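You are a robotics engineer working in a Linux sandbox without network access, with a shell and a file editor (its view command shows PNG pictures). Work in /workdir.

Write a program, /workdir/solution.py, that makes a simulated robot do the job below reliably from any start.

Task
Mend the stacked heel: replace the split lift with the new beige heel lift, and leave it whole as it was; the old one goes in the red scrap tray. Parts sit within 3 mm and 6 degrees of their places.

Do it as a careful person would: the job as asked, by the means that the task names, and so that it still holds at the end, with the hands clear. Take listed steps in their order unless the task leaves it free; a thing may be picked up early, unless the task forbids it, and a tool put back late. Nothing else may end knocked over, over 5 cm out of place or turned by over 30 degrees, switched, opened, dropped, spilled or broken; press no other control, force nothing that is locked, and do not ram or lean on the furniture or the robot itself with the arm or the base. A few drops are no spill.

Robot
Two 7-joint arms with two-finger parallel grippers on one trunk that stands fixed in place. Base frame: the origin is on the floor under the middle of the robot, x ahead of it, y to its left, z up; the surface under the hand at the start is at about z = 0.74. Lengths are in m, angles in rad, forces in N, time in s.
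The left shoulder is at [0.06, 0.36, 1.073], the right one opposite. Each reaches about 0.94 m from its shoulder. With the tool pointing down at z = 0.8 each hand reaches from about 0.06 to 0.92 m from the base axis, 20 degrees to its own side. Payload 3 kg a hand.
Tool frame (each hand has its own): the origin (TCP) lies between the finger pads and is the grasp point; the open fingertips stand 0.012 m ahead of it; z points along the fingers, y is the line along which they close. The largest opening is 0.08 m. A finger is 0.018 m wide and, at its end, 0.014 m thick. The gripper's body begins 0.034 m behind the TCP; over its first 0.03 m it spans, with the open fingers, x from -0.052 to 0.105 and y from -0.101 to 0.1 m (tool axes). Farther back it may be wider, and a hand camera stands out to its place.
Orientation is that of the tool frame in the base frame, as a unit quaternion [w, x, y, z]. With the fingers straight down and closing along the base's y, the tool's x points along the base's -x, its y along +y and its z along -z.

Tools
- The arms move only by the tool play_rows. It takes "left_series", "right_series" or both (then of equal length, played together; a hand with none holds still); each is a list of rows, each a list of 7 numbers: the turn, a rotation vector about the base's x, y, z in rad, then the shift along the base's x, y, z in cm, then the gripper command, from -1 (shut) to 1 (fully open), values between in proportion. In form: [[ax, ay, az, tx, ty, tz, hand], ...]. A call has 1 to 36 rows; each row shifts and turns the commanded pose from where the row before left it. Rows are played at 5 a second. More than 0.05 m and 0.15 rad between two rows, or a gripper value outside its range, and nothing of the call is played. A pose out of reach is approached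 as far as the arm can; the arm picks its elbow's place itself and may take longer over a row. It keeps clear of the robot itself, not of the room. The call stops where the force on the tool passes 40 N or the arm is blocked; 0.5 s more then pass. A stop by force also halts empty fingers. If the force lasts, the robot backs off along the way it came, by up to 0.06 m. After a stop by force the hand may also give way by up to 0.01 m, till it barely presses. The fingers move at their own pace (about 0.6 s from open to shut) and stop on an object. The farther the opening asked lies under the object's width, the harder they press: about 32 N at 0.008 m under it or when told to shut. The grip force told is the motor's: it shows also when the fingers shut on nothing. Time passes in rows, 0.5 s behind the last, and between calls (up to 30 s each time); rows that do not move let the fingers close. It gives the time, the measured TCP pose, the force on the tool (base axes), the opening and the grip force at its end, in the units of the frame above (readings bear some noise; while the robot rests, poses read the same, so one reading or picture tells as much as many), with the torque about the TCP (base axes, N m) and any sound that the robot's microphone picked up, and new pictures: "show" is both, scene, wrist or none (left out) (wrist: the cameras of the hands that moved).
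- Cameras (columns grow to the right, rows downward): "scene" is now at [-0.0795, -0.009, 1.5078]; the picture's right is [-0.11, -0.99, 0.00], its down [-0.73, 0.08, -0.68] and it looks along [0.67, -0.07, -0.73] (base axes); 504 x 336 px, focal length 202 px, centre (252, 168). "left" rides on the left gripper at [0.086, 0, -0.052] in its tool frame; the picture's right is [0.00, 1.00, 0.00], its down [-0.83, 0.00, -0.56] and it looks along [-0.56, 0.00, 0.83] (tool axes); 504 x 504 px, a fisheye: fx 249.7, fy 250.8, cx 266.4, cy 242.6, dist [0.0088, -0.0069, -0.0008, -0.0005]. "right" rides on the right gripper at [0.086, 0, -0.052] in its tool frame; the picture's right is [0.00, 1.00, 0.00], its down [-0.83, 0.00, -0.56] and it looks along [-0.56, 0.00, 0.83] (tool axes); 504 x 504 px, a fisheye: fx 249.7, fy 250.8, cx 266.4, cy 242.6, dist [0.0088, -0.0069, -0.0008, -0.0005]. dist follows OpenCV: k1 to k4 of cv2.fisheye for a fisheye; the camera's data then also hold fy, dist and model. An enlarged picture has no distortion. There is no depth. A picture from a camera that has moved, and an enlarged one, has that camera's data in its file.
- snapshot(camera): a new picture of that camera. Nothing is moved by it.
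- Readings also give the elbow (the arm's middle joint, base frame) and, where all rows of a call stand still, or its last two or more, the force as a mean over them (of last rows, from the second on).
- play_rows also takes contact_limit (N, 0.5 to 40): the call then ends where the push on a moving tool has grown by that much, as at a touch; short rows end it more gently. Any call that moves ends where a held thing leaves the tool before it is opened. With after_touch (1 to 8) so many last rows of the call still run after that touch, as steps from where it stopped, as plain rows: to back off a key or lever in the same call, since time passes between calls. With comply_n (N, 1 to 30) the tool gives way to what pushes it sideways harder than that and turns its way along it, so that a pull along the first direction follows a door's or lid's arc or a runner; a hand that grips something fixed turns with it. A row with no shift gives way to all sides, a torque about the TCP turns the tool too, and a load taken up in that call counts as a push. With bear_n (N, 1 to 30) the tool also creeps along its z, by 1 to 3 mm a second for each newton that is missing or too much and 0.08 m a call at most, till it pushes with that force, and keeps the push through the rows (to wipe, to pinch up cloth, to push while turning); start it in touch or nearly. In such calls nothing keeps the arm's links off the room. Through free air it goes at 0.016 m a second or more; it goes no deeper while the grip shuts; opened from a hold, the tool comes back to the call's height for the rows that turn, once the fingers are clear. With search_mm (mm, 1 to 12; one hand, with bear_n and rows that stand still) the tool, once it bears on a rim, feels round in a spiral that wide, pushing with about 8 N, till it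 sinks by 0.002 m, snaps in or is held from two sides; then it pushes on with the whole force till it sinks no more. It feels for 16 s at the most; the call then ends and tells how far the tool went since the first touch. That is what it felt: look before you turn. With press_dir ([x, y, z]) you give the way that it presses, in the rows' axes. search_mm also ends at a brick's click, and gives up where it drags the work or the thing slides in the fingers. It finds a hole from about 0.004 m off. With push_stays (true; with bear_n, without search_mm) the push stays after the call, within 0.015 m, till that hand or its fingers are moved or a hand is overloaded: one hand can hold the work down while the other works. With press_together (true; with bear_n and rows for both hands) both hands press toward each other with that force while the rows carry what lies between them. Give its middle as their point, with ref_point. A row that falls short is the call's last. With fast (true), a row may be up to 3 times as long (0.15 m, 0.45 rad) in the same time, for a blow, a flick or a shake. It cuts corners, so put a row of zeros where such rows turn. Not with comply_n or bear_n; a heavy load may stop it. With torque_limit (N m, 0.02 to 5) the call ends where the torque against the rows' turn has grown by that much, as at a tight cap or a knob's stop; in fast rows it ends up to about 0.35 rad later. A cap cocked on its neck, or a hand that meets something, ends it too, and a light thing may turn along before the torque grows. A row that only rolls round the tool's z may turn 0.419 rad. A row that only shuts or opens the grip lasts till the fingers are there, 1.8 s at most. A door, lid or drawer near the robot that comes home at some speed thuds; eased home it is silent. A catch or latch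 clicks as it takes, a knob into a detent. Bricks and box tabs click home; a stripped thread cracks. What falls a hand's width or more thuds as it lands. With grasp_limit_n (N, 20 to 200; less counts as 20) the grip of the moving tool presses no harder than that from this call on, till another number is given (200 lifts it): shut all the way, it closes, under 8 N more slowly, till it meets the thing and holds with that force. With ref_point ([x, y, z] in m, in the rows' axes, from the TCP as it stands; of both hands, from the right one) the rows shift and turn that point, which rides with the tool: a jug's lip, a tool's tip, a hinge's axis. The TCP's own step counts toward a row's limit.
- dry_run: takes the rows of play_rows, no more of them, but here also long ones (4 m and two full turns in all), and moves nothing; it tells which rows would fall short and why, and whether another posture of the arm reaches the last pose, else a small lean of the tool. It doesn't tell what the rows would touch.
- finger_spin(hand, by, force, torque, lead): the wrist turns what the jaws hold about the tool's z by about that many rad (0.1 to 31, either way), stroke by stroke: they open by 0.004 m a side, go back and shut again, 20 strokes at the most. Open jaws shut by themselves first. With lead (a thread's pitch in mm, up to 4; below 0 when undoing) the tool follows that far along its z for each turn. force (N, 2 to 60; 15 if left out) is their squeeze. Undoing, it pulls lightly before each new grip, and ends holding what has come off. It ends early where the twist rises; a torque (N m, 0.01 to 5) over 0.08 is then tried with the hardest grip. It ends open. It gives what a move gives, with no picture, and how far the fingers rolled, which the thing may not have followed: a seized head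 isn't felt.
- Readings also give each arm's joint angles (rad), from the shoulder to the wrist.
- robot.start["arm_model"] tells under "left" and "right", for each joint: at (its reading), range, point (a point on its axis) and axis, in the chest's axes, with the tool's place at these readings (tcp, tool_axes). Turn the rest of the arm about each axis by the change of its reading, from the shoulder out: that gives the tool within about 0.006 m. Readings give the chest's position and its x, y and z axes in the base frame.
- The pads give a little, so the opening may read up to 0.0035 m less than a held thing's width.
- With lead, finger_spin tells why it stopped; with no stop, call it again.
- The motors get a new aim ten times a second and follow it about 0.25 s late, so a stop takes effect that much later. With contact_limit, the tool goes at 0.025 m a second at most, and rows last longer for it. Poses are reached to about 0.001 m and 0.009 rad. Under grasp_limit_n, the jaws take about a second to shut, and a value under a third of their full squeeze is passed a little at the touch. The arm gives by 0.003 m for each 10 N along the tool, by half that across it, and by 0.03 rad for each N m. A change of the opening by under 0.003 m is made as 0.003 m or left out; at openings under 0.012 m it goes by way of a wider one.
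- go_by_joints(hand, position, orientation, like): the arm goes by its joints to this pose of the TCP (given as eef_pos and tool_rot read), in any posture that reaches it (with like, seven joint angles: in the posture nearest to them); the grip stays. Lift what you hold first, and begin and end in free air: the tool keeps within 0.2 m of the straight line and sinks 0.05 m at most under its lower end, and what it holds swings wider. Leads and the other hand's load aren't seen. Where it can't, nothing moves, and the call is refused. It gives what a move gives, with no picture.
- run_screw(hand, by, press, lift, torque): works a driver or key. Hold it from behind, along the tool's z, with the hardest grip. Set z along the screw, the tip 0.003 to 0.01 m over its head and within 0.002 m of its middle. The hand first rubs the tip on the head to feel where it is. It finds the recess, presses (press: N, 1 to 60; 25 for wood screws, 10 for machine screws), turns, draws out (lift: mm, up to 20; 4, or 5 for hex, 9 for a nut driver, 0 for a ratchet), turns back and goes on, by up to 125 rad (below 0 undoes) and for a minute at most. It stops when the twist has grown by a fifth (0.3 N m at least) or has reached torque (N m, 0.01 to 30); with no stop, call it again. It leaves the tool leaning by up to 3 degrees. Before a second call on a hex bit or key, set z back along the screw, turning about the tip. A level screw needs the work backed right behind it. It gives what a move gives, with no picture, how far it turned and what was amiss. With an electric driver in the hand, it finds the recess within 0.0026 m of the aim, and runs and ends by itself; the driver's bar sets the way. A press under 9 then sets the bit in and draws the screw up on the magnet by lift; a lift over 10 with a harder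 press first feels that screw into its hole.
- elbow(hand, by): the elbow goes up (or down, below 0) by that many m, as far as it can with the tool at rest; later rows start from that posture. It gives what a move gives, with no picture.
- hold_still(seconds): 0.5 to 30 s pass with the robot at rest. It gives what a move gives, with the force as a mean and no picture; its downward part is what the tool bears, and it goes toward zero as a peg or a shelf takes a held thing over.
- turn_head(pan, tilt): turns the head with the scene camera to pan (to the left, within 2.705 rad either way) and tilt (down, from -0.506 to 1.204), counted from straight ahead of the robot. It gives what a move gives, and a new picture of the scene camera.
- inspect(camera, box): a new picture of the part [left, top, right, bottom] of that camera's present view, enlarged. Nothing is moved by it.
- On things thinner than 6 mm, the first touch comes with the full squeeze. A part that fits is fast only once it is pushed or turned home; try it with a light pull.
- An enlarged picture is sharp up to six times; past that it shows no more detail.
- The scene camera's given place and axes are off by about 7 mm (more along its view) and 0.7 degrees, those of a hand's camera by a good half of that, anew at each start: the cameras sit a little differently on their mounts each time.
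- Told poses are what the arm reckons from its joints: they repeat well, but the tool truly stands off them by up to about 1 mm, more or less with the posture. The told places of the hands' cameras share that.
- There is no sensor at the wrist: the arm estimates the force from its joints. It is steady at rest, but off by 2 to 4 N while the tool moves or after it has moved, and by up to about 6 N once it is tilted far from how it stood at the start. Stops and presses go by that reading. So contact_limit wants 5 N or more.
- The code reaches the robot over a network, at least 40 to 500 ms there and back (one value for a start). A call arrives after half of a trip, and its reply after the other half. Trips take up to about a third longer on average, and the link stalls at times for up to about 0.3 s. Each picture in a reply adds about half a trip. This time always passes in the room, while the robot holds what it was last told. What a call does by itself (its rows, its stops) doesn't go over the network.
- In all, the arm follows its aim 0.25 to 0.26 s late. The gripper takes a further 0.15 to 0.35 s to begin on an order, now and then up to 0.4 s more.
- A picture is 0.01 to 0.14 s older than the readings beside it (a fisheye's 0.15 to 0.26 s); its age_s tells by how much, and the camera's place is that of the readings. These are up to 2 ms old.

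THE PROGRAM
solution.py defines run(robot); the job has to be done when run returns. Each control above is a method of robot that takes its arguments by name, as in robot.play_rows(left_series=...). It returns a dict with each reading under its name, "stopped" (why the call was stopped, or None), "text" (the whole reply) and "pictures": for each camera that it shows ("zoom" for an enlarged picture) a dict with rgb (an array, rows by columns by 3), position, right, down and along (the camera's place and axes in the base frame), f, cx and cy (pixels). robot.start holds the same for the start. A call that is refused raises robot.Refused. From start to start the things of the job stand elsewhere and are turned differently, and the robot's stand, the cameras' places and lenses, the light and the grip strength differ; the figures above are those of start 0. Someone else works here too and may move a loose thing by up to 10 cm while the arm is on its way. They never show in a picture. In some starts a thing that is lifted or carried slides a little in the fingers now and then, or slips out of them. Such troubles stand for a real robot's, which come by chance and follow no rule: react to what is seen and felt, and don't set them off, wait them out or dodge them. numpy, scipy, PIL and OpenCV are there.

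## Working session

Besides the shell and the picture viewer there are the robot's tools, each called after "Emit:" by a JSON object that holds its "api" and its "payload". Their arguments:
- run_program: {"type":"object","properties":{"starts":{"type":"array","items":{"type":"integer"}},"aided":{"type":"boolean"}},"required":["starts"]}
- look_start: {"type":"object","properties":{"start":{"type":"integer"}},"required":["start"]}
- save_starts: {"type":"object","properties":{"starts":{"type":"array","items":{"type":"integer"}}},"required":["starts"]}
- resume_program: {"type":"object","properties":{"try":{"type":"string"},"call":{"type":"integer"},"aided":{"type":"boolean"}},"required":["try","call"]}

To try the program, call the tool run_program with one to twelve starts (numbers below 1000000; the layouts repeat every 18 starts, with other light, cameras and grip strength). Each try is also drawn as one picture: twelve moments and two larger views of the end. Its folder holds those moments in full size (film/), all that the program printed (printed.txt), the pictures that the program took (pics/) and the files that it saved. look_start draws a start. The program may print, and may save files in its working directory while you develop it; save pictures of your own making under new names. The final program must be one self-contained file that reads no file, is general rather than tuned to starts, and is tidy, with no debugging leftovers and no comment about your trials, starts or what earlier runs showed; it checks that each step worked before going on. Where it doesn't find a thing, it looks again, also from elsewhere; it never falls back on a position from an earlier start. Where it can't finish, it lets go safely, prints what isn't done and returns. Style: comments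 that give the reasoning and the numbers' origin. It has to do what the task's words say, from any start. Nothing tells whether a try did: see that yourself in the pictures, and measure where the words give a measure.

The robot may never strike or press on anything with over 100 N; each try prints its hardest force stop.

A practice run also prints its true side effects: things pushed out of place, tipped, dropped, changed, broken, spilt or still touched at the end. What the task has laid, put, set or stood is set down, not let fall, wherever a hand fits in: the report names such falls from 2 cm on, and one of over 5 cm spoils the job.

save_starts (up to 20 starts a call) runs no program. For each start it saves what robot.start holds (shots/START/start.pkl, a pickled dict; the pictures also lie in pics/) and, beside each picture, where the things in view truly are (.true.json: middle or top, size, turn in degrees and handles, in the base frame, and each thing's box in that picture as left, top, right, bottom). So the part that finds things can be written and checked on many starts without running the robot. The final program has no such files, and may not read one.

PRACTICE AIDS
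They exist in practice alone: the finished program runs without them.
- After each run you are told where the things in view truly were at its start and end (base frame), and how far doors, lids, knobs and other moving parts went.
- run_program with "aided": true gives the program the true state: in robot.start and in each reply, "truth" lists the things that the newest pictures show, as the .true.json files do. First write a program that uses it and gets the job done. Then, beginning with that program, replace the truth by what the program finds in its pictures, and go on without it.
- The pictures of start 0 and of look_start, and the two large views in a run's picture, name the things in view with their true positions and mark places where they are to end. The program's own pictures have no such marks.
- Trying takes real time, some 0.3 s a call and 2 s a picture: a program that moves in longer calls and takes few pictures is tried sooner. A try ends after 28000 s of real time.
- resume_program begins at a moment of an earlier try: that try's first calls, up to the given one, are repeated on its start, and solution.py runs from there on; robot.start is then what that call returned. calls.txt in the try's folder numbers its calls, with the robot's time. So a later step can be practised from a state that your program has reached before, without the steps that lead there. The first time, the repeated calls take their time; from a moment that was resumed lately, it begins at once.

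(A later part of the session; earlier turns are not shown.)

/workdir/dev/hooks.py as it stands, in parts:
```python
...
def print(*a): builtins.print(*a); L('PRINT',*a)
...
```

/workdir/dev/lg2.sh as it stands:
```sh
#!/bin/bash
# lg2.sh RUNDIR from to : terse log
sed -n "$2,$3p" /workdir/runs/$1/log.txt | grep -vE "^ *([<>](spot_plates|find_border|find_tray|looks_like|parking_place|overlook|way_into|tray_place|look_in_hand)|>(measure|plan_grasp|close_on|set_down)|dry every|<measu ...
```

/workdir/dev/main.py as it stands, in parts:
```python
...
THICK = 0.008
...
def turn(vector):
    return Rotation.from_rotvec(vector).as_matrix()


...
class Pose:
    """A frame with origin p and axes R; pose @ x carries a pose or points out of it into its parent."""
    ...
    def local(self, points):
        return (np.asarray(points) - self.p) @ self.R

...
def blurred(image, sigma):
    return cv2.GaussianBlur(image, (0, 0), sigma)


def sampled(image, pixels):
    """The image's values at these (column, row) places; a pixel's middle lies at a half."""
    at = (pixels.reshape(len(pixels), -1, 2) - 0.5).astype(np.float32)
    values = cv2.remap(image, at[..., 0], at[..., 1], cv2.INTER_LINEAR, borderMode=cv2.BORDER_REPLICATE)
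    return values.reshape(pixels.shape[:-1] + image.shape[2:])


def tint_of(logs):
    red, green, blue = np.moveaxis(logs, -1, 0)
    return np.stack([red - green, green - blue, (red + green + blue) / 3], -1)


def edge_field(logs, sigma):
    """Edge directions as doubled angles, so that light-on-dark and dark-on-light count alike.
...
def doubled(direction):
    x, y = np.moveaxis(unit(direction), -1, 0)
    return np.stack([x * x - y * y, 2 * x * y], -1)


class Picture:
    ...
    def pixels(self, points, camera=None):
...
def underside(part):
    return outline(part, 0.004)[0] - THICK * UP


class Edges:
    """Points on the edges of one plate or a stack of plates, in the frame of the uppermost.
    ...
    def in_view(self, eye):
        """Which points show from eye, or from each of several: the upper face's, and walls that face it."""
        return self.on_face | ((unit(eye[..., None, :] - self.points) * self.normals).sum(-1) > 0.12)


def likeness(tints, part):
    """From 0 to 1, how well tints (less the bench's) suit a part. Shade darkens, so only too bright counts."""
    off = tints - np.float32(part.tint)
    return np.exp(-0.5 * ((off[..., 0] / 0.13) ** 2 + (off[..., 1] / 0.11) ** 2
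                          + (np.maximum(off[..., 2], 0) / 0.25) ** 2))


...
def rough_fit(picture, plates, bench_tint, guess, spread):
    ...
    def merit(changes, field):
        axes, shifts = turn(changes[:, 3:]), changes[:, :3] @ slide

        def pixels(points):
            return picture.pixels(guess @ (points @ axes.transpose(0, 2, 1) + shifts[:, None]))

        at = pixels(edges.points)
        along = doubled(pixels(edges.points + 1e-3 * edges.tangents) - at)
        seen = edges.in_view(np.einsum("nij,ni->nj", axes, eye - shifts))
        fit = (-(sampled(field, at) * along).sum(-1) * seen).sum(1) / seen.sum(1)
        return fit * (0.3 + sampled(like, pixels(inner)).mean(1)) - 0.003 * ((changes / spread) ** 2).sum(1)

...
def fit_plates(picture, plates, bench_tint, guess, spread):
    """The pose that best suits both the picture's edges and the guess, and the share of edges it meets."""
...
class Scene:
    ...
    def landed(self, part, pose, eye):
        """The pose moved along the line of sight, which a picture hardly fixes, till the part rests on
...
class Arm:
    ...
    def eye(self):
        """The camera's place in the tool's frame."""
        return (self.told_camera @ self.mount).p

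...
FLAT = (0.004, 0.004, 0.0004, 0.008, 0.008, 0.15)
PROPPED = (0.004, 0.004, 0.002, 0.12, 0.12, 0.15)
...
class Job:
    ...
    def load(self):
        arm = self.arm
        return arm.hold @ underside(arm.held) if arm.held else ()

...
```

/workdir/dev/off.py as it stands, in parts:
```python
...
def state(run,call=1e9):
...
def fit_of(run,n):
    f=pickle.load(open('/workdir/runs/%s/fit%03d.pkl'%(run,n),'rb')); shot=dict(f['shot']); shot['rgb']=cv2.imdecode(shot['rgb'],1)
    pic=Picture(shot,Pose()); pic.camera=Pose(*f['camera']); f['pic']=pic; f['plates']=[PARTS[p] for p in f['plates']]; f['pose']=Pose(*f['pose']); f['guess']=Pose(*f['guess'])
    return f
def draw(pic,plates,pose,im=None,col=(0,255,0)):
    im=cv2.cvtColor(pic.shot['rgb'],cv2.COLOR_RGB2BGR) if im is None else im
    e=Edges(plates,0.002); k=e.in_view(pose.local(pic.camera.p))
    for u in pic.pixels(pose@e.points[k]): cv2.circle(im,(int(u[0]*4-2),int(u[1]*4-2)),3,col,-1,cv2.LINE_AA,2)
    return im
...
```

Emit:
{"api": "run_program", "payload": {"starts": [19,20,21,23,18,22], "aided": true}}

```text
start 19: the program ran to its end; ended at 744 s after 344 calls; force stops 0; side effects: none; picture: runs/034_start19/film.png
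truly, at the start (base frame, m): heel lift middle [0.474, -0.152, 0.744], turned 30.0 degrees; heel lift middle [0.57, -0.08, 0.852], turned 0.0 degrees; heel lift middle [0.57, -0.08, 0.86], turned 0.0 degrees; heel lift middle [0.57, -0.08, 0.868], turned 0.0 degrees; rubber top piece middle [0.57, -0.08, 0.876], turned 0.0 degrees; split lift middle [0.57, -0.08, 0.844], turned 0.0 degrees; red scrap tray top [0.79, -0.23, 0.744], turned 0.0 degrees; heel leaflet middle [0.586, 0.127, 0.873], turned -10.0 degrees
truly, at the end (base frame, m): heel lift middle [0.57, -0.08, 0.844], turned 0.0 degrees; heel lift middle [0.571, -0.079, 0.852], turned 0.0 degrees; heel lift middle [0.571, -0.08, 0.86], turned 0.0 degrees; heel lift middle [0.571, -0.079, 0.868], turned 0.0 degrees; rubber top piece middle [0.57, -0.08, 0.876], turned 0.0 degrees; split lift middle [0.79, -0.228, 0.748], turned 76.0 degrees; red scrap tray top [0.79, -0.23, 0.744], turned 0.0 degrees; heel leaflet middle [0.586, 0.127, 0.873], turned -10.0 degrees; scrap tray middle [0.79, -0.23, 0.755], turned 0.0 degrees
The cream lift slipped out of the fingers.
The cream lift slipped out of the fingers.
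The cream lift slipped out of the fingers.
The red lift slipped out of the fingers.
The red lift slipped out of the fingers.
The red lift isn't where it was.
The rubber top piece slipped out of the fingers.
The heel is mended and the split lift lies in the scrap tray.

start 20: the program ran to its end; ended at 814 s after 384 calls; force stops 0; side effects: none; picture: runs/034_start20/film.png
truly, at the start (base frame, m): heel lift middle [0.643, -0.066, 0.744], turned -154.0 degrees; heel lift middle [0.62, 0.02, 0.852], turned 0.0 degrees; heel lift middle [0.62, 0.02, 0.86], turned 0.0 degrees; heel lift middle [0.62, 0.02, 0.868], turned 0.0 degrees; rubber top piece middle [0.62, 0.02, 0.876], turned 0.0 degrees; split lift middle [0.62, 0.02, 0.844], turned 0.0 degrees; red scrap tray top [0.84, -0.13, 0.744], turned 0.0 degrees; heel leaflet middle [0.595, 0.251, 0.873], turned -16.0 degrees
truly, at the end (base frame, m): heel lift middle [0.621, 0.02, 0.844], turned 0.0 degrees; heel lift middle [0.62, 0.02, 0.852], turned 0.0 degrees; heel lift middle [0.62, 0.021, 0.86], turned 0.0 degrees; heel lift middle [0.621, 0.021, 0.868], turned 0.0 degrees; rubber top piece middle [0.62, 0.02, 0.876], turned 0.0 degrees; split lift middle [0.84, -0.129, 0.748], turned 76.0 degrees; red scrap tray top [0.836, -0.129, 0.744], turned 0.0 degrees; heel leaflet middle [0.595, 0.251, 0.873], turned -16.0 degrees; scrap tray middle [0.836, -0.129, 0.755], turned 0.0 degrees
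The red lift slipped out of the fingers.
The red lift isn't where it was.
The brown lift slipped out of the fingers.
The split lift slipped out of the fingers.
The split lift isn't where it was.
The new beige lift slipped out of the fingers.
The brown lift slipped out of the fingers.
The rubber top piece slipped out of the fingers.
The top piece lies upside down; turning it over.
The heel is mended and the split lift lies in the scrap tray.

start 21: the program ran to its end; ended at 580 s after 256 calls; force stops 0; side effects: none; picture: runs/034_start21/film.png
truly, at the start (base frame, m): heel lift middle [0.478, -0.02, 0.744], turned -114.0 degrees; heel lift middle [0.57, 0.02, 0.852], turned 0.0 degrees; heel lift middle [0.57, 0.02, 0.86], turned 0.0 degrees; heel lift middle [0.57, 0.02, 0.868], turned 0.0 degrees; rubber top piece middle [0.57, 0.02, 0.876], turned 0.0 degrees; split lift middle [0.57, 0.02, 0.844], turned 0.0 degrees; red scrap tray top [0.79, -0.13, 0.744], turned 0.0 degrees; heel leaflet middle [0.595, 0.212, 0.873], turned 3.0 degrees
truly, at the end (base frame, m): heel lift middle [0.571, 0.019, 0.844], turned 0.0 degrees; heel lift middle [0.596, 0.087, 0.752], turned 96.0 degrees; heel lift middle [0.368, 0.057, 0.744], turned 57.0 degrees; heel lift middle [0.426, -0.106, 0.744], turned 1.0 degrees; rubber top piece middle [0.361, -0.042, 0.744], turned 52.0 degrees; split lift middle [0.791, -0.128, 0.748], turned -12.0 degrees; red scrap tray top [0.79, -0.13, 0.744], turned 0.0 degrees; heel leaflet middle [0.595, 0.212, 0.873], turned 3.0 degrees; scrap tray middle [0.79, -0.13, 0.755], turned 0.0 degrees
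The rubber top piece slipped out of the fingers.
The rubber top piece isn't where it was.
The cream lift slipped out of the fingers.
The split lift slipped out of the fingers.
The new beige lift slipped out of the fingers.
The brown lift slipped out of the fingers.
Stopped: there is no room to take the brown lift. Not done: the heel isn't rebuilt with the new lift; the top piece isn't pressed home.

start 23: the program ran to its end; ended at 125 s after 52 calls; force stops 0; side effects: none; picture: runs/034_start23/film.png
truly, at the start (base frame, m): heel lift middle [0.467, -0.049, 0.744], turned 123.0 degrees; heel lift middle [0.57, 0.02, 0.852], turned 0.0 degrees; heel lift middle [0.57, 0.02, 0.86], turned 0.0 degrees; heel lift middle [0.57, 0.02, 0.868], turned 0.0 degrees; rubber top piece middle [0.57, 0.02, 0.876], turned 0.0 degrees; split lift middle [0.57, 0.02, 0.844], turned 0.0 degrees; red scrap tray top [0.79, -0.13, 0.744], turned 0.0 degrees; heel leaflet middle [0.515, 0.233, 0.873], turned 10.0 degrees
truly, at the end (base frame, m): heel lift middle [0.467, -0.049, 0.744], turned 123.0 degrees; heel lift middle [0.57, 0.02, 0.852], turned 0.0 degrees; heel lift middle [0.57, 0.02, 0.86], turned 0.0 degrees; heel lift middle [0.57, 0.02, 0.868], turned 0.0 degrees; rubber top piece middle [0.541, 0.03, 0.773], turned 8.0 degrees; split lift middle [0.57, 0.02, 0.844], turned 0.0 degrees; red scrap tray top [0.79, -0.13, 0.744], turned 0.0 degrees; heel leaflet middle [0.515, 0.233, 0.873], turned 10.0 degrees
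The rubber top piece slipped out of the fingers.
Stopped: there is no room to take the rubber top piece. Not done: the heel isn't taken apart; the split lift isn't in the tray; the heel isn't rebuilt with the new lift; the top piece isn't pressed home.

start 18: the program ran to its end; ended at 697 s after 295 calls; force stops 0; side effects: none; picture: runs/034_start18/film.png
truly, at the start (base frame, m): heel lift middle [0.542, 0.104, 0.744], turned 50.0 degrees; heel lift middle [0.57, 0.02, 0.852], turned 0.0 degrees; heel lift middle [0.57, 0.02, 0.86], turned 0.0 degrees; heel lift middle [0.57, 0.02, 0.868], turned 0.0 degrees; rubber top piece middle [0.57, 0.02, 0.876], turned 0.0 degrees; split lift middle [0.57, 0.02, 0.844], turned 0.0 degrees; red scrap tray top [0.79, -0.13, 0.744], turned 0.0 degrees; heel leaflet middle [0.574, 0.298, 0.873], turned 11.0 degrees; scrap tray middle [0.79, -0.13, 0.755], turned 0.0 degrees
truly, at the end (base frame, m): heel lift middle [0.542, 0.104, 0.744], turned 50.0 degrees; heel lift middle [0.57, 0.02, 0.852], turned 0.0 degrees; heel lift middle [0.57, 0.02, 0.86], turned 0.0 degrees; heel lift middle [0.57, 0.02, 0.868], turned 0.0 degrees; rubber top piece middle [0.446, -0.048, 0.762], turned -6.0 degrees; split lift middle [0.57, 0.02, 0.844], turned 0.0 degrees; red scrap tray top [0.79, -0.13, 0.744], turned 0.0 degrees; heel leaflet middle [0.574, 0.298, 0.873], turned 11.0 degrees
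The rubber top piece slipped out of the fingers.
The rubber top piece isn't where it was.
The rubber top piece isn't where it was.
The rubber top piece isn't where it was.
The rubber top piece isn't where it was.
The rubber top piece isn't where it was.
The rubber top piece isn't where it was.
The rubber top piece isn't where it was.
The rubber top piece isn't where it was.
The rubber top piece isn't where it was.
The rubber top piece isn't where it was.
The rubber top piece isn't where it was.
The rubber top piece isn't where it was.
The rubber top piece isn't where it was.
The rubber top piece isn't where it was.
The rubber top piece isn't where it was.
The rubber top piece isn't where it was.
The rubber top piece isn't where it was.
The rubber top piece isn't where it was.
The rubber top piece isn't where it was.
The rubber top piece isn't where it was.
The rubber top piece isn't where it was.
The rubber top piece isn't where it was.
Stopped: there is no room to take the rubber top piece. Not done: the heel isn't taken apart; the split lift isn't in the tray; the heel isn't rebuilt with the new lift; the top piece isn't pressed home.

start 22: the program ran to its end; ended at 329 s after 135 calls; force stops 0; side effects: none; picture: runs/034_start22/film.png
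truly, at the start (base frame, m): heel lift middle [0.505, 0.011, 0.744], turned -20.0 degrees; heel lift middle [0.62, 0.07, 0.852], turned 0.0 degrees; heel lift middle [0.62, 0.07, 0.86], turned 0.0 degrees; heel lift middle [0.62, 0.07, 0.868], turned 0.0 degrees; rubber top piece middle [0.62, 0.07, 0.876], turned 0.0 degrees; split lift middle [0.62, 0.07, 0.844], turned 0.0 degrees; red scrap tray top [0.84, -0.08, 0.744], turned 0.0 degrees; heel leaflet middle [0.706, 0.334, 0.873], turned -12.0 degrees
truly, at the end (base frame, m): heel lift middle [0.505, 0.011, 0.744], turned -20.0 degrees; heel lift middle [0.62, 0.07, 0.852], turned 0.0 degrees; heel lift middle [0.62, 0.071, 0.86], turned 0.0 degrees; heel lift middle [0.538, 0.073, 0.763], turned 118.0 degrees; rubber top piece middle [0.459, 0.18, 0.744], turned 0.0 degrees; split lift middle [0.62, 0.07, 0.844], turned 0.0 degrees; red scrap tray top [0.84, -0.08, 0.744], turned 0.0 degrees; heel leaflet middle [0.706, 0.334, 0.873], turned -12.0 degrees; scrap tray middle [0.84, -0.08, 0.755], turned 0.0 degrees
The rubber top piece slipped out of the fingers.
The red lift slipped out of the fingers.
Stopped: the red lift wasn't found. Not done: the heel isn't taken apart; the split lift isn't in the tray; the heel isn't rebuilt with the new lift; the top piece isn't pressed home.
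```

```bash
cd /workdir; cat dev/v.py; cat dev/off.py; grep -n "DROP" runs/034_*/log.txt | cut -c1-140; dev/lg2.sh 034_start18 72 110 170
```

```text
import sys; sys.path.insert(0,'/workdir/dev')
from off import *
run=sys.argv[1]; ims=[]
for n in map(int,sys.argv[2:]):
    f=fit_of(run,n); im=cv2.cvtColor(f['pic'].shot['rgb'],cv2.COLOR_RGB2BGR); im=cv2.resize(im,(400,400),interpolation=cv2.INTER_AREA)
    cv2.putText(im,str(n),(5,20),0,0.7,(0,255,0),2); ims.append(im)
while len(ims)%min(3,len(ims)): ims.append(ims[0]*0)
k=min(3,len(ims)); cv2.imwrite('/tmp/v.png',np.vstack([np.hstack(ims[i:i+k]) for i in range(0,len(ims),k)]))
import sys,pickle,numpy as np,cv2,types
sys.path.insert(0,'/workdir/dev')
from main import *
import main
PARTS={p.name:p for p in (SPLIT,NEW,BROWN,CREAM,RED,TOP)}
def dec(x):
    if isinstance(x,str) and x.startswith('__part'): return PARTS[x[6:]]
    if isinstance(x,dict):
        if '__pose' in x: return Pose(x['__pose'][0],np.array(x['__pose'][1]))
        if '__arr' in x: return np.array(x['__arr'],np.float32 if x['f32'] else float)
        return {dec(k):dec(v) for k,v in x.items()}
    return [dec(v) for v in x] if isinstance(x,list) else x
def state(run,call=1e9):
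    f=open('/workdir/runs/%s/states.pkl'%run,'rb'); st=None
    try:
        while True:
            n,s=pickle.load(f)
            if n<=call: st=s
    except EOFError: pass
    st=dec(st)
    class R:
        start=pickle.load(open('/workdir/shots/0/start.pkl','rb'))
    job=Job(R); vars(job.scene).update(st['scene']); vars(job.arm).update(st['arm']); vars(job).update(st['job'])
    job.arm.reaches=lambda *a: all(radius_of(p@np.array([0,0,-0.25]))<0.8 for p in a)
    return job
def fit_of(run,n):
    f=pickle.load(open('/workdir/runs/%s/fit%03d.pkl'%(run,n),'rb')); shot=dict(f['shot']); shot['rgb']=cv2.imdecode(shot['rgb'],1)
    pic=Picture(shot,Pose()); pic.camera=Pose(*f['camera']); f['pic']=pic; f['plates']=[PARTS[p] for p in f['plates']]; f['pose']=Pose(*f['pose']); f['guess']=Pose(*f['guess'])
    return f
def draw(pic,plates,pose,im=None,col=(0,255,0)):
    im=cv2.cvtColor(pic.shot['rgb'],cv2.COLOR_RGB2BGR) if im is None else im
    e=Edges(plates,0.002); k=e.in_view(pose.local(pic.camera.p))
    for u in pic.pixels(pose@e.points[k]): cv2.circle(im,(int(u[0]*4-2),int(u[1]*4-2)),3,col,-1,cv2.LINE_AA,2)
    return im
def plan_view(job,path):
    sc=job.scene; g=grid(np.arange(0.2,1.0,0.002),np.arange(-0.45,0.45,0.002),[0.0]); im=np.full((400,450,3),255,np.uint8)
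    for z,c in((0.1,(220,220,220)),(0.004,(120,120,120))):
        d=np.min([s.distance(g+[0,0,sc.bench_z+z]) for s in sc.solids()],0).reshape(400,450); im[d<0]=c
    for p in sc.bare: cv2.circle(im,(int((p[1]+0.45)/0.002),int((p[0]-0.2)/0.002)),1,(0,160,0),-1)
    im=im[::-1,::-1].copy()
    if path: cv2.imwrite(path,im)
    return im
runs/034_start18/log.txt:77:DROP ('rubber top piece', 4) row 1 of 15 at [-0.055 -0.     0.165]
runs/034_start19/log.txt:127:DROP ('cream lift', 4) row 1 of 16 at [-0.055 -0.     0.166]
runs/034_start19/log.txt:364:DROP ('cream lift', 2) row 4 of 16 at [-0.116 -0.027  0.057]
runs/034_start19/log.txt:428:DROP ('red lift', 2) row 15 of 18 at [0.    0.    0.164]
runs/034_start19/log.txt:683:DROP ('rubber top piece', 2) row 8 of 15 at [-0.11   0.     0.165]
runs/034_start20/log.txt:112:DROP ('red lift', 4) row 0 of 14 at [-0.028 -0.     0.165]
runs/034_start20/log.txt:237:DROP ('brown lift', 4) row 3 of 13 at [-0.11   0.     0.166]
runs/034_start20/log.txt:302:DROP ('split lift', 3) row 16 of 25 at [-0.021 -0.075  0.145]
runs/034_start20/log.txt:502:DROP ('new beige lift', 2) row 15 of 28 at [ 0.032 -0.149  0.13 ]
runs/034_start20/log.txt:565:DROP ('brown lift', 2) row 8 of 13 at [-0.055 -0.     0.165]
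runs/034_start20/log.txt:713:DROP ('rubber top piece', 2) row 10 of 15 at [-0.055 -0.     0.165]
runs/034_start21/log.txt:77:DROP ('rubber top piece', 4) row 1 of 14 at [-0.055 -0.     0.165]
runs/034_start21/log.txt:235:DROP ('cream lift', 4) row 0 of 22 at [-0.027  0.     0.166]
runs/034_start21/log.txt:325:DROP ('split lift', 3) row 14 of 24 at [-0.045 -0.055  0.139]
runs/034_start21/log.txt:433:DROP ('new beige lift', 2) row 10 of 22 at [-0.024 -0.118  0.1  ]
runs/034_start21/log.txt:565:DROP ('brown lift', 2) row 17 of 20 at [-0.    -0.     0.165]
runs/034_start22/log.txt:87:DROP ('rubber top piece', 4) row 1 of 15 at [-0.055 -0.     0.165]
runs/034_start22/log.txt:147:DROP ('red lift', 4) row 1 of 15 at [-0.055  0.     0.166]
runs/034_start23/log.txt:77:DROP ('rubber top piece', 4) row 1 of 14 at [-0.055 -0.     0.165]
 #40 16 T(.569 .020 .902 y0 t1) w.042 F [-0.3, 0.2, -1.1] pop 
 #41 3 T(.569 .020 .905 y0 t1) w.042 F [0.0, 0.7, -1.1] 
 >park TOP
DROP ('TOP', 4) row 1 of 15 at [-0.055 -0. 0.165]
 #42 4 T(.459 .019 .905 y-0 t1) w.054 F [0.6, 1.0, 0.0] thud 
 #43 1 T(.460 .019 .905 y-0 t0) w.000 F [0.0, 0.4, 0.3] 
PRINT The TOP slipped out of the fingers.
 >recover TOP
 #44 6 T(.459 .020 .935 y-0 t0) w.000 F [0.9, 0.4, 0.2] 
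 >search TOP [0.46 .019 .905]
 #45 1 T(.459 .020 .935 y-0 t0) w.079 F [0.9, 0.4, 0.1] 
 #46 4 T(.500 .019 .979 y0 t0) w.079 F [-0.8, 0.9, -0.5] 
 FIT008 TOP 1 ['FLAT'] P(.549 .017 .747 y4.9 t0.0) q0.43 err [103.6 65. -18.2] yaw 10.9 tt 90
 FIT009 TOP 1 ['PROPPED'] P(.544 .019 .759 y2.3 t4.8) q0.33 err [98.7 66.9 -6.7] yaw 8.3 tt 90
 FIT010 TOP 1 ['PROPPED'] P(.541 .028 .767 y-0.7 t17.2) q0.42 err [94.8 77.4 1.2] yaw 5.3 tt 90
 FIT011 TOP 1 ['PROPPED'] P(.541 .019 .767 y4.2 t12.3) q0.37 err [94.4 67.5 1.7] yaw 10.2 tt 90
 FIT012 TOP 1 ['PROPPED'] P(.541 .018 .766 y4.5 t15.8) q0.47 err [94.3 66.3 0.9] yaw 10.5 tt 90
 FIT013 TOP 1 ['PROPPED'] P(.540 .019 .768 y2.8 t16.7) q0.48 err [94. 66.8 3. ] yaw 8.8 tt 90
 FIT014 TOP 1 ['PROPPED'] P(.539 .019 .766 y3.1 t17.6) q0.35 err [93. 66.5 0.8] yaw 9.1 tt 90
 FIT015 TOP 1 ['PROPPED'] P(.539 .020 .765 y-0.5 t15.8) q0.36 err [94.1 67.1 -0.4] yaw 5.5 tt 90
 FIT016 TOP 1 ['PROPPED'] P(.539 .018 .764 y2.1 t14.7) q0.34 err [94.8 66.9 -1.3] yaw 8.1 tt 90
 FIT017 TOP 1 ['PROPPED'] P(.542 .027 .765 y0.2 t17.5) q0.34 err [96.6 76.9 0.1] yaw 6.2 tt 90
 FIT018 TOP 1 ['PROPPED'] P(.538 .019 .767 y4.1 t17.1) q0.39 err [92.5 66.4 2. ] yaw 10.1 tt 90
 FIT019 TOP 1 ['FLAT'] P(.447 -.041 .747 y13.8 t0.0) q0.21 err [ 1. 6.9 -18.2] yaw 19.8 tt 90
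 FIT020 TOP 1 ['PROPPED'] P(.446 -.040 .748 y14.4 t2.8) q0.25 err [ 0.7 7.5 -17.9] yaw 20.4 tt 90
 FIT021 TOP 1 ['PROPPED'] P(.447 -.046 .753 y11.7 t18.2) q0.21 err [ 1. 3.3 -11.9] yaw 17.7 tt 90
 FIT022 TOP 1 ['PROPPED'] P(.446 -.045 .756 y8.3 t19.6) q0.29 err [-0.2 3.6 -9.7] yaw 14.3 tt 90
 FIT023 TOP 1 ['PROPPED'] P(.446 -.040 .755 y7.2 t17.1) q0.17 err [ -0.9 7.4 -10.6] yaw 13.2 tt 90
```

```bash
cd /workdir; grep -n "FIT" runs/034_start22/log.txt | sed -n '10,200p' | grep -E "FLAT" | cut -c1-130 | head -12; grep -n "FIT" runs/034_start23/log.txt | tail -12 | cut -c1-140; grep -n "FIT" runs/034_start21/log.txt | tail -3 | cut -c1-140; python3 dev/v.py 034_start18 8 19; cp /tmp/v.png /tmp/v1.png; ls runs/034_start22/pics | head -60 | tr '\n' ' '
```

```text
102:        FIT018 rubber top piece 1 ['FLAT'] P(0.5394 0.0690 0.7476 y0.1 t0.1) q0.93 err [ 0.4 -1.  -0.4] yaw 0.1 true tilt 0 ti
111:      FIT019 rubber top piece 1 ['FLAT'] P(0.5394 0.0688 0.7475 y0.3 t0.0) q0.96 err [ 0.4 -1.2 -0.5] yaw 0.3 true tilt 0 tint
129:        FIT020 rubber top piece 1 ['FLAT'] P(0.4591 0.1787 0.7474 y-0.1 t0.1) q0.96 err [ 0.1 -1.3 -0.6] yaw -0.1 true tilt 0 
162:        FIT022 red lift 1 ['FLAT'] P(0.5517 0.0669 0.7476 y-116.5 t0.0) q0.26 err [ 13.7  -6.1 -19.4] yaw 125.5 true tilt 90 t
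186:        FIT033 red lift 1 ['FLAT'] P(0.5540 0.0725 0.7476 y-116.1 t0.0) q0.31 err [ 16.   -0.5 -19.4] yaw 125.9 true tilt 90 t
204:        FIT044 red lift 1 ['FLAT'] P(0.5512 0.0647 0.7476 y-136.2 t0.0) q0.32 err [ 13.2  -8.3 -19.4] yaw 105.8 true tilt 90 t
222:        FIT055 red lift 1 ['FLAT'] P(0.5332 0.0775 0.7476 y130.4 t0.0) q0.25 err [ -4.8   4.5 -19.4] yaw 12.4 true tilt 90 tin
236:        FIT066 red lift 1 ['FLAT'] P(0.8025 -0.1035 0.7516 y-89.7 t0.0) q0.31 err [ 264.5 -176.5  -15.4] yaw 152.3 true tilt 9
250:        FIT077 red lift 1 ['FLAT'] P(0.7849 -0.1072 0.7476 y-84.0 t0.0) q0.26 err [ 246.9 -180.2  -19.4] yaw 158.0 true tilt 9
264:        FIT088 red lift 1 ['FLAT'] P(0.9074 -0.0477 0.7476 y101.4 t0.0) q0.29 err [ 369.4 -120.7  -19.4] yaw -16.6 true tilt 9
282:        FIT099 red lift 1 ['FLAT'] P(0.5294 0.0883 0.7476 y-61.3 t0.0) q0.29 err [ -8.6  15.3 -19.4] yaw -179.3 true tilt 90 t
296:        FIT110 red lift 1 ['FLAT'] P(0.8020 -0.1073 0.7516 y176.9 t0.0) q0.22 err [ 264.  -180.3  -15.4] yaw 58.9 true tilt 90
102:        FIT018 rubber top piece 1 ['PROPPED'] P(0.5457 0.0290 0.7619 y-6.3 t8.1) q0.54 err [  5.1  -0.5 -15.1] yaw -14.3 true tilt 66 ti
110:        FIT019 rubber top piece 1 ['FLAT'] P(0.5465 0.0315 0.7477 y-4.1 t0.0) q0.47 err [  5.5   1.5 -29.3] yaw -12.1 true tilt 66 tint 
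111:        FIT020 rubber top piece 1 ['PROPPED'] P(0.5414 0.0285 0.7596 y-2.0 t1.3) q0.47 err [  0.4  -1.4 -17.4] yaw -10.0 true tilt 66 ti
112:        FIT021 rubber top piece 1 ['PROPPED'] P(0.5428 0.0257 0.7663 y2.0 t19.0) q0.41 err [  1.7  -3.  -10.5] yaw -6.0 true tilt 66 tin
113:        FIT022 rubber top piece 1 ['PROPPED'] P(0.5382 0.0253 0.7686 y2.9 t21.6) q0.47 err [-3.8 -3.6 -8.1] yaw -5.1 true tilt 66 tint [
114:        FIT023 rubber top piece 1 ['PROPPED'] P(0.5438 0.0265 0.7663 y2.5 t14.8) q0.47 err [  1.8  -3.3 -10.5] yaw -5.5 true tilt 66 tin
115:        FIT024 rubber top piece 1 ['PROPPED'] P(0.5384 0.0269 0.7688 y0.6 t11.4) q0.42 err [-3.2 -3.6 -8.1] yaw -7.4 true tilt 66 tint [
116:        FIT025 rubber top piece 1 ['PROPPED'] P(0.5430 0.0258 0.7660 y-3.4 t12.4) q0.46 err [  2.1  -5.  -10.9] yaw -11.4 true tilt 66 t
117:        FIT026 rubber top piece 1 ['PROPPED'] P(0.5454 0.0182 0.7671 y4.8 t18.0) q0.46 err [  5.1 -12.8  -9.7] yaw -3.2 true tilt 66 tin
118:        FIT027 rubber top piece 1 ['PROPPED'] P(0.5435 0.0250 0.7659 y4.1 t17.5) q0.35 err [  3.7  -4.9 -10.9] yaw -3.9 true tilt 66 tin
119:        FIT028 rubber top piece 1 ['PROPPED'] P(0.5445 0.0241 0.7662 y6.8 t16.7) q0.40 err [  4.3  -5.  -10.6] yaw -1.2 true tilt 66 tin
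120:        FIT029 rubber top piece 1 ['PROPPED'] P(0.5378 0.0248 0.7701 y2.8 t25.8) q0.46 err [-4.4 -3.9 -6.5] yaw -5.2 true tilt 66 tint [
593:        FIT105 brown lift 1 ['PROPPED'] P(0.5940 0.0859 0.7661 y95.8 t14.7) q0.65 err [-2.4 -2.1 10.3] yaw -0.2 true tilt 17 tint [ 0.17
594:        FIT106 brown lift 1 ['PROPPED'] P(0.5930 0.0855 0.7681 y103.7 t17.2) q0.24 err [-2.2 -0.7 12.3] yaw 7.7 true tilt 17 tint [ 0.17
595:        FIT107 brown lift 1 ['PROPPED'] P(0.5964 0.0882 0.7565 y95.7 t15.8) q0.79 err [0.4 0.1 0.6] yaw -0.3 true tilt 17 tint [ 0.17 -0
000_left.json 000_left.png 000_right.json 000_right.png 000_scene.json 000_scene.png 007_right.json 007_right.png 010_zoom.json 010_zoom.png 013_zoom.json 013_zoom.png 017_zoom.json 017_zoom.png 021_zoom.json 021_zoom.png 025_zoom.json 025_zoom.png 037_right.json 037_right.png 040_right.json 040_right.png 041_zoom.json 041_zoom.png 049_zoom.json 049_zoom.png 060_right.json 060_right.png 061_zoom.json 061_zoom.png 066_zoom.json 066_zoom.png 080_zoom.json 080_zoom.png 086_zoom.json 086_zoom.png 097_right.json 097_right.png 098_zoom.json 098_zoom.png 101_right.json 101_right.png 103_right.json 103_right.png 104_zoom.json 104_zoom.png 107_right.json 107_right.png 108_zoom.json 108_zoom.png 111_right.json 111_right.png 112_zoom.json 112_zoom.png 113_zoom.json 113_zoom.png 114_zoom.json 114_zoom.png 116_zoom.json 116_zoom.png 
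```

View /tmp/v1.png

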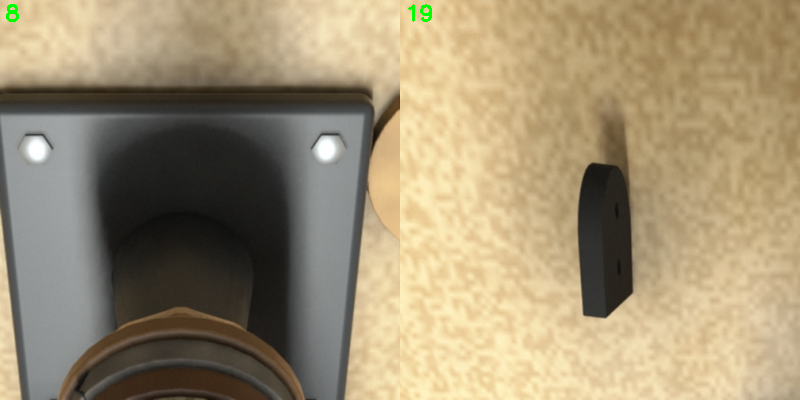

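```bash
cd /workdir; cat > dev/set.py <<'E'
import sys,glob,os,re,hashlib; sys.path.insert(0,'/workdir/dev')
from off import *
def collect(prefixes):
    out=[]
    for run in sorted(sum([glob.glob('/workdir/runs/%s*'%p) for p in prefixes],[])):
        seen=set(); name=os.path.basename(run)
        call=0; calls={}
        for l in open(run+'/log.txt'):
            m=re.match(r' *#(\d+)',l)
            if m: call=int(m.group(1))
            m=re.match(r" *FIT(\d+) .*\['(FLAT|PROPPED)'\]",l)
            if m: calls[int(m.group(1))]=call
        for n,c in calls.items():
            f=pickle.load(open('%s/fit%03d.pkl'%(run,n),'rb')); h=hashlib.md5(f['shot']['rgb'].tobytes()).hexdigest()
            if h in seen: continue
            seen.add(h); t=f['true']
            d=np.linalg.norm(np.array(t['centre'])[:2]-f['guess'][0][:2]) if t else 9
            out.append(dict(run=name,n=n,call=c,part=f['plates'][0],d=d,tilt=t and t.get('tilt'),q=f['q'],z=t and t['centre'][2],gz=f['guess'][0][2]))
    return out
if __name__=='__main__':
    o=collect(sys.argv[1:]); pickle.dump(o,open('/tmp/set.pkl','wb'))
    print(len(o),'flat true',sum(x['d']<0.04 and x['tilt']<3 and x['z']<0.75 for x in o),'false',sum(x['d']>=0.04 for x in o))
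    for x in o:
        if x['d']<0.04 and (x['tilt']>=3 or x['z']>=0.75): print(x['run'],x['n'],x['part'][:6],'d%.3f'%x['d'],x['tilt'],'z%.3f q%.2f'%(x['z'],x['q']))
E
python3 dev/set.py 030 031 032 034 | awk '{printf "%s | ", $0} NR%2==0 {print ""}'
```

```text
362 flat true 125 false 140 | 030_start18 14 red li d0.000 180 z0.744 q0.88 | 
030_start18 16 cream  d0.002 180 z0.744 q0.93 | 030_start18 17 cream  d0.001 180 z0.744 q0.92 | 
030_start18 18 cream  d0.002 180 z0.744 q0.78 | 030_start18 23 split  d0.002 18 z0.753 q0.42 | 
030_start18 32 new be d0.002 170 z0.749 q0.47 | 030_start18 34 new be d0.001 170 z0.749 q0.29 | 
030_start18 53 red li d0.000 180 z0.744 q0.90 | 030_start20 23 split  d0.001 8 z0.748 q0.55 | 
030_start20 25 split  d0.001 8 z0.748 q0.45 | 030_start21 21 split  d0.001 180 z0.744 q0.94 | 
030_start21 22 split  d0.001 180 z0.744 q0.91 | 030_start21 25 split  d0.000 180 z0.748 q0.95 | 
030_start21 27 new be d0.002 0 z0.752 q0.39 | 030_start21 29 new be d0.001 0 z0.752 q0.33 | 
030_start21 35 brown  d0.004 160 z0.753 q0.38 | 030_start21 39 brown  d0.012 160 z0.753 q0.43 | 
030_start21 45 brown  d0.004 160 z0.753 q0.38 | 030_start22 13 red li d0.001 9 z0.748 q0.65 | 
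030_start22 15 red li d0.000 9 z0.748 q0.39 | 030_start22 28 split  d0.001 170 z0.749 q0.55 | 
030_start22 30 split  d0.000 170 z0.749 q0.36 | 030_start22 32 split  d0.000 170 z0.749 q0.34 | 
030_start22 34 split  d0.012 180 z0.748 q0.92 | 030_start22 46 cream  d0.001 180 z0.744 q0.74 | 
030_start22 47 cream  d0.001 180 z0.744 q0.81 | 030_start22 48 cream  d0.001 180 z0.744 q0.69 | 
030_start22 50 cream  d0.001 180 z0.744 q0.88 | 030_start23 8 rubber d0.003 180 z0.744 q0.91 | 
030_start23 9 rubber d0.001 180 z0.744 q0.92 | 030_start23 10 rubber d0.000 180 z0.744 q0.95 | 
030_start23 24 split  d0.004 4 z0.755 q0.44 | 030_start23 26 split  d0.002 4 z0.755 q0.38 | 
030_start23 53 rubber d0.001 180 z0.744 q0.96 | 030_start23 55 rubber d0.002 180 z0.756 q0.49 | 
030_start23 57 rubber d0.004 180 z0.756 q0.66 | 030_start23 59 rubber d0.002 180 z0.756 q0.67 | 
030_start23 61 rubber d0.003 180 z0.756 q0.60 | 030_start23 63 rubber d0.001 180 z0.756 q0.66 | 
030_start23 65 rubber d0.002 180 z0.756 q0.60 | 030_start23 67 rubber d0.001 180 z0.756 q0.59 | 
030_start23 69 rubber d0.002 180 z0.756 q0.57 | 030_start23 71 rubber d0.002 180 z0.756 q0.62 | 
030_start23 73 rubber d0.002 180 z0.756 q0.50 | 030_start23 75 rubber d0.002 180 z0.756 q0.58 | 
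030_start23 77 rubber d0.003 180 z0.756 q0.52 | 030_start23 79 rubber d0.002 180 z0.756 q0.66 | 
030_start23 81 rubber d0.001 180 z0.756 q0.44 | 030_start23 83 rubber d0.001 180 z0.756 q0.34 | 
030_start23 85 rubber d0.025 162 z0.751 q0.36 | 030_start23 87 rubber d0.002 162 z0.751 q0.61 | 
030_start23 89 rubber d0.002 162 z0.751 q0.38 | 030_start23 91 rubber d0.000 180 z0.744 q0.96 | 
030_start23 92 rubber d0.001 180 z0.744 q0.93 | 034_start18 19 rubber d0.003 90 z0.762 q0.21 | 
034_start18 118 rubber d0.010 90 z0.762 q0.24 | 034_start19 14 cream  d0.002 180 z0.744 q0.97 | 
034_start19 15 cream  d0.001 180 z0.744 q0.96 | 034_start19 16 cream  d0.000 180 z0.744 q0.96 | 
034_start19 28 cream  d0.001 180 z0.744 q0.97 | 034_start19 50 red li d0.002 163 z0.751 q0.53 | 
034_start19 72 red li d0.002 163 z0.751 q0.42 | 034_start19 83 red li d0.002 163 z0.751 q0.41 | 
034_start19 94 red li d0.000 180 z0.744 q0.93 | 034_start19 95 red li d0.002 180 z0.744 q0.92 | 
034_start20 20 red li d0.000 180 z0.744 q0.92 | 034_start20 34 red li d0.001 180 z0.744 q0.85 | 
034_start20 35 red li d0.001 180 z0.744 q0.91 | 034_start20 39 brown  d0.003 180 z0.744 q0.86 | 
034_start20 40 brown  d0.001 180 z0.744 q0.89 | 034_start20 117 brown  d0.002 11 z0.749 q0.56 | 
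034_start20 128 brown  d0.001 11 z0.749 q0.54 | 034_start20 144 red li d0.001 180 z0.744 q0.95 | 
034_start20 171 rubber d0.004 180 z0.744 q0.95 | 034_start20 172 rubber d0.001 180 z0.744 q0.98 | 
034_start21 8 rubber d0.004 180 z0.744 q0.94 | 034_start21 9 rubber d0.000 180 z0.744 q1.00 | 
034_start21 10 rubber d0.034 180 z0.744 q0.16 | 034_start21 21 rubber d0.002 180 z0.744 q1.00 | 
034_start21 24 rubber d0.009 180 z0.744 q0.93 | 034_start21 30 cream  d0.003 180 z0.744 q0.95 | 
034_start21 34 split  d0.002 8 z0.748 q0.53 | 034_start21 45 split  d0.001 8 z0.748 q0.44 | 
034_start21 58 new be d0.002 10 z0.749 q0.43 | 034_start21 69 new be d0.001 10 z0.749 q0.47 | 
034_start21 80 new be d0.001 10 z0.749 q0.36 | 034_start21 97 brown  d0.002 17 z0.752 q0.38 | 
034_start22 22 red li d0.010 90 z0.763 q0.26 | 034_start22 33 red li d0.018 90 z0.763 q0.31 | 
034_start22 44 red li d0.017 90 z0.763 q0.32 | 034_start22 55 red li d0.008 90 z0.763 q0.25 | 
034_start22 99 red li d0.015 90 z0.763 q0.29 | 034_start22 143 red li d0.006 90 z0.763 q0.25 | 
034_start22 187 red li d0.015 90 z0.763 q0.25 | 034_start22 198 red li d0.014 90 z0.763 q0.20 | 
034_start23 8 rubber d0.014 66 z0.773 q0.41 | 034_start23 19 rubber d0.011 66 z0.773 q0.47 | 
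```

```bash
cd /workdir; cat > /tmp/g1.py <<'E'
import sys,time; sys.path.insert(0,'/workdir/dev')
from off import *
PROP2=(0.002,0.002,0.002,0.06,0.06,0.06)
def tumbled(picture, part, bench_tint, near, ground, N=12000, keep=4):
    random=np.random.default_rng(0)
    edges=Edges([part],0.005); eye=picture.camera.p
    inner=np.vstack([(edges.points-0.002*edges.normals)[edges.on_uppermost][::2]])
    per_mm=0.001*picture.shot["f"]/picture.camera.local(near)[2]
    like=likeness(tint_of(blurred(picture.logs,0.4*per_mm))-bench_tint,part).astype(np.float32)
    rim=underside(part)[::2]
    def settle(places,axes):
        flip=(np.einsum('ni,ni->n',axes[:,:,2],eye-places)<0)
        axes=np.where(flip[:,None,None],axes*[1,-1,-1],axes)
        low=(axes[:,2]@rim.T).min(1)+THICK*np.minimum(axes[:,2,2],0)
        return eye+(places-eye)*((ground-low-eye[2])/(places[:,2]-eye[2]))[:,None],axes
    def merit(places,axes,field):
        px=lambda pts: picture.pixels(pts@axes.transpose(0,2,1)+places[:,None])
        at=px(edges.points); along=doubled(px(edges.points+1e-3*edges.tangents)-at)
        seen=edges.in_view(np.einsum('nij,ni->nj',axes,eye-places))
        fit=(-(sampled(field,at)*along).sum(-1)*seen).sum(1)/seen.sum(1)
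        return fit*(0.3+sampled(like,px(inner)).mean(1))
    axes=Rotation.random(N,random_state=0).as_matrix(); places=near+random.normal(size=(N,3))*[0.008,0.008,0]
    for blur_mm,shift,tilt,n in((2.5,0.003,0.15,300),(1.2,0.0015,0.07,150),(0.6,0.0007,0.03,60)):
        field=edge_field(picture.logs,max(1.0,blur_mm*per_mm))
        for _ in range(3):
            places,axes=settle(places,axes)
            best=np.argsort(-merit(places,axes,field))[:n]
            young=np.repeat(best,5)
            places=np.vstack([places[best],places[young]+random.normal(size=(len(young),3))*shift])
            axes=np.vstack([axes[best],turn(random.normal(size=(len(young),3))*tilt)@axes[young]])
    return Pose(places[0],axes[0])
if __name__=='__main__':
  S=pickle.load(open('/tmp/set.pkl','rb'))
  T=[x for x in S if x['d']<0.04 and (3<=x['tilt']<178 or x['z']>=0.75)]
  T=[x for x in T if not(x['run']=='030_start23' and 59<x['n']<81)]
  for x in T:
    f=fit_of(x['run'],x['n']); part=f['plates'][0]; t0=time.time(); sc=state(x['run'],x['call']).scene
    g=tumbled(f['pic'],part,f['bt'],f['guess'].p,sc.bench_z); t1=time.time()
    g=sc.landed(part,g,f['pic'].camera.p)
    p,q=fit_plates(f['pic'],[part],f['bt'],g,PROPPED)
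    e=(p@[0,0,-0.004]-f['true']['centre'])*1e3
    print(x['run'][1:].replace('_start','/'),x['n'],x['part'][:3],'tt',x['tilt'],'t%.0f q%.2f'%(np.degrees(p.tilt),q),np.round(e).astype(int),'%.1f'%(t1-t0),end=' | ' if T.index(x)%2==0 else '\n')
E
python3 /tmp/g1.py
```

```text
30/18 23 spl tt 18 t18 q0.93 [-1 -1  1] 0.8 | 30/18 32 new tt 170 t9 q0.87 [0 0 2] 0.7
30/18 34 new tt 170 t10 q0.82 [ 1 -1  0] 0.7 | 30/20 23 spl tt 8 t8 q0.85 [0 0 0] 0.7
30/20 25 spl tt 8 t8 q0.86 [ 0  0 -1] 0.7 | 30/21 27 new tt 0 t2 q0.97 [-1 -1  2] 0.6
30/21 29 new tt 0 t1 q0.92 [0 1 0] 0.6 | 30/21 35 bro tt 160 t107 q0.80 [-6 26 12] 0.6
30/21 39 bro tt 160 t128 q0.88 [ 0 23  6] 0.6 | 30/21 45 bro tt 160 t102 q0.81 [-9 27 13] 0.6
30/22 13 red tt 9 t12 q0.93 [ 0 -1  1] 0.5 | 30/22 15 red tt 9 t8 q0.88 [-1  0  0] 0.6
30/22 28 spl tt 170 t7 q0.78 [1 0 1] 0.6 | 30/22 30 spl tt 170 t9 q0.81 [ 0 -1 -1] 0.7
30/22 32 spl tt 170 t9 q0.83 [ 0 -1 -1] 0.8 | 30/23 24 spl tt 4 t4 q0.88 [0 0 2] 0.7
30/23 26 spl tt 4 t9 q0.68 [-2  0  2] 0.7 | 30/23 55 rub tt 180 t12 q0.56 [-2 -1  5] 0.5
30/23 57 rub tt 180 t13 q0.54 [-2 -2  4] 0.5 | 30/23 59 rub tt 180 t20 q0.73 [-1 -1  1] 0.5
30/23 81 rub tt 180 t17 q0.82 [-1  0 -2] 0.6 | 30/23 83 rub tt 180 t14 q0.92 [-2  0  0] 0.5
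30/23 85 rub tt 162 t18 q0.94 [-2  0 -1] 0.5 | 30/23 87 rub tt 162 t12 q0.59 [-3  2  7] 0.5
30/23 89 rub tt 162 t18 q0.93 [-1  0 -1] 0.5 | 34/18 19 rub tt 90 t90 q0.96 [ 1 -1 -2] 0.5
34/18 118 rub tt 90 t90 q0.90 [ 1 -1 -2] 0.5 | 34/19 50 red tt 163 t17 q0.86 [0 2 2] 0.6
34/19 72 red tt 163 t16 q0.94 [-1  1  1] 0.6 | 34/19 83 red tt 163 t14 q0.97 [-1  1  0] 0.6
34/20 117 bro tt 11 t11 q0.84 [0 1 1] 0.5 | 34/20 128 bro tt 11 t10 q0.86 [-1  0 -1] 0.8
34/21 34 spl tt 8 t11 q0.88 [0 0 4] 0.6 | 34/21 45 spl tt 8 t7 q0.82 [0 0 0] 0.6
34/21 58 new tt 10 t10 q0.95 [ 1 -1  2] 0.7 | 34/21 69 new tt 10 t10 q0.95 [ 1 -1  0] 0.6
34/21 80 new tt 10 t10 q0.91 [1 0 0] 0.7 | 34/21 97 bro tt 17 t107 q0.57 [-20  25  13] 0.7
34/22 22 red tt 90 t96 q0.58 [-5 -6 -1] 0.6 | 34/22 33 red tt 90 t59 q0.34 [23 -9 -1] 0.6
34/22 44 red tt 90 t60 q0.82 [ 24 -13  -1] 0.6 | 34/22 55 red tt 90 t90 q0.57 [ 1 -1  0] 0.5
34/22 99 red tt 90 t90 q0.87 [0 0 0] 0.5 | 34/22 143 red tt 90 t91 q0.55 [ 1 -1  0] 0.5
34/22 187 red tt 90 t77 q0.38 [-1  4  3] 0.7 | 34/22 198 red tt 90 t76 q0.41 [0 6 0] 0.6
34/23 8 rub tt 66 t44 q0.52 [ 0  0 -3] 0.5 | 34/23 19 rub tt 66 t58 q0.58 [-5  2  0] 0.5
```

```bash
cd /workdir; cat > /tmp/g2.py <<'E'
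import sys; sys.path.insert(0,'/tmp')
from g1 import *
S=pickle.load(open('/tmp/set.pkl','rb')); ims=[]
for run,n in [('030_start21',39),('034_start21',97),('034_start22',44),('034_start22',55),('034_start22',33),('034_start23',8),('034_start23',19),('030_start23',57)]:
    x=[x for x in S if x['run']==run and x['n']==n][0]
    f=fit_of(run,n); part=f['plates'][0]; sc=state(run,x['call']).scene
    g=sc.landed(part,tumbled(f['pic'],part,f['bt'],f['guess'].p,sc.bench_z),f['pic'].camera.p)
    p,q=fit_plates(f['pic'],[part],f['bt'],g,PROPPED)
    im=cv2.resize(draw(f['pic'],[part],p),(330,330),interpolation=cv2.INTER_AREA); cv2.putText(im,'%d q%.2f'%(n,q),(5,20),0,0.7,(0,255,255),2); ims.append(im)
cv2.imwrite('/tmp/v.png',np.vstack([np.hstack(ims[:4]),np.hstack(ims[4:])]))
E
python3 /tmp/g2.py
```

```text
(no output)
```

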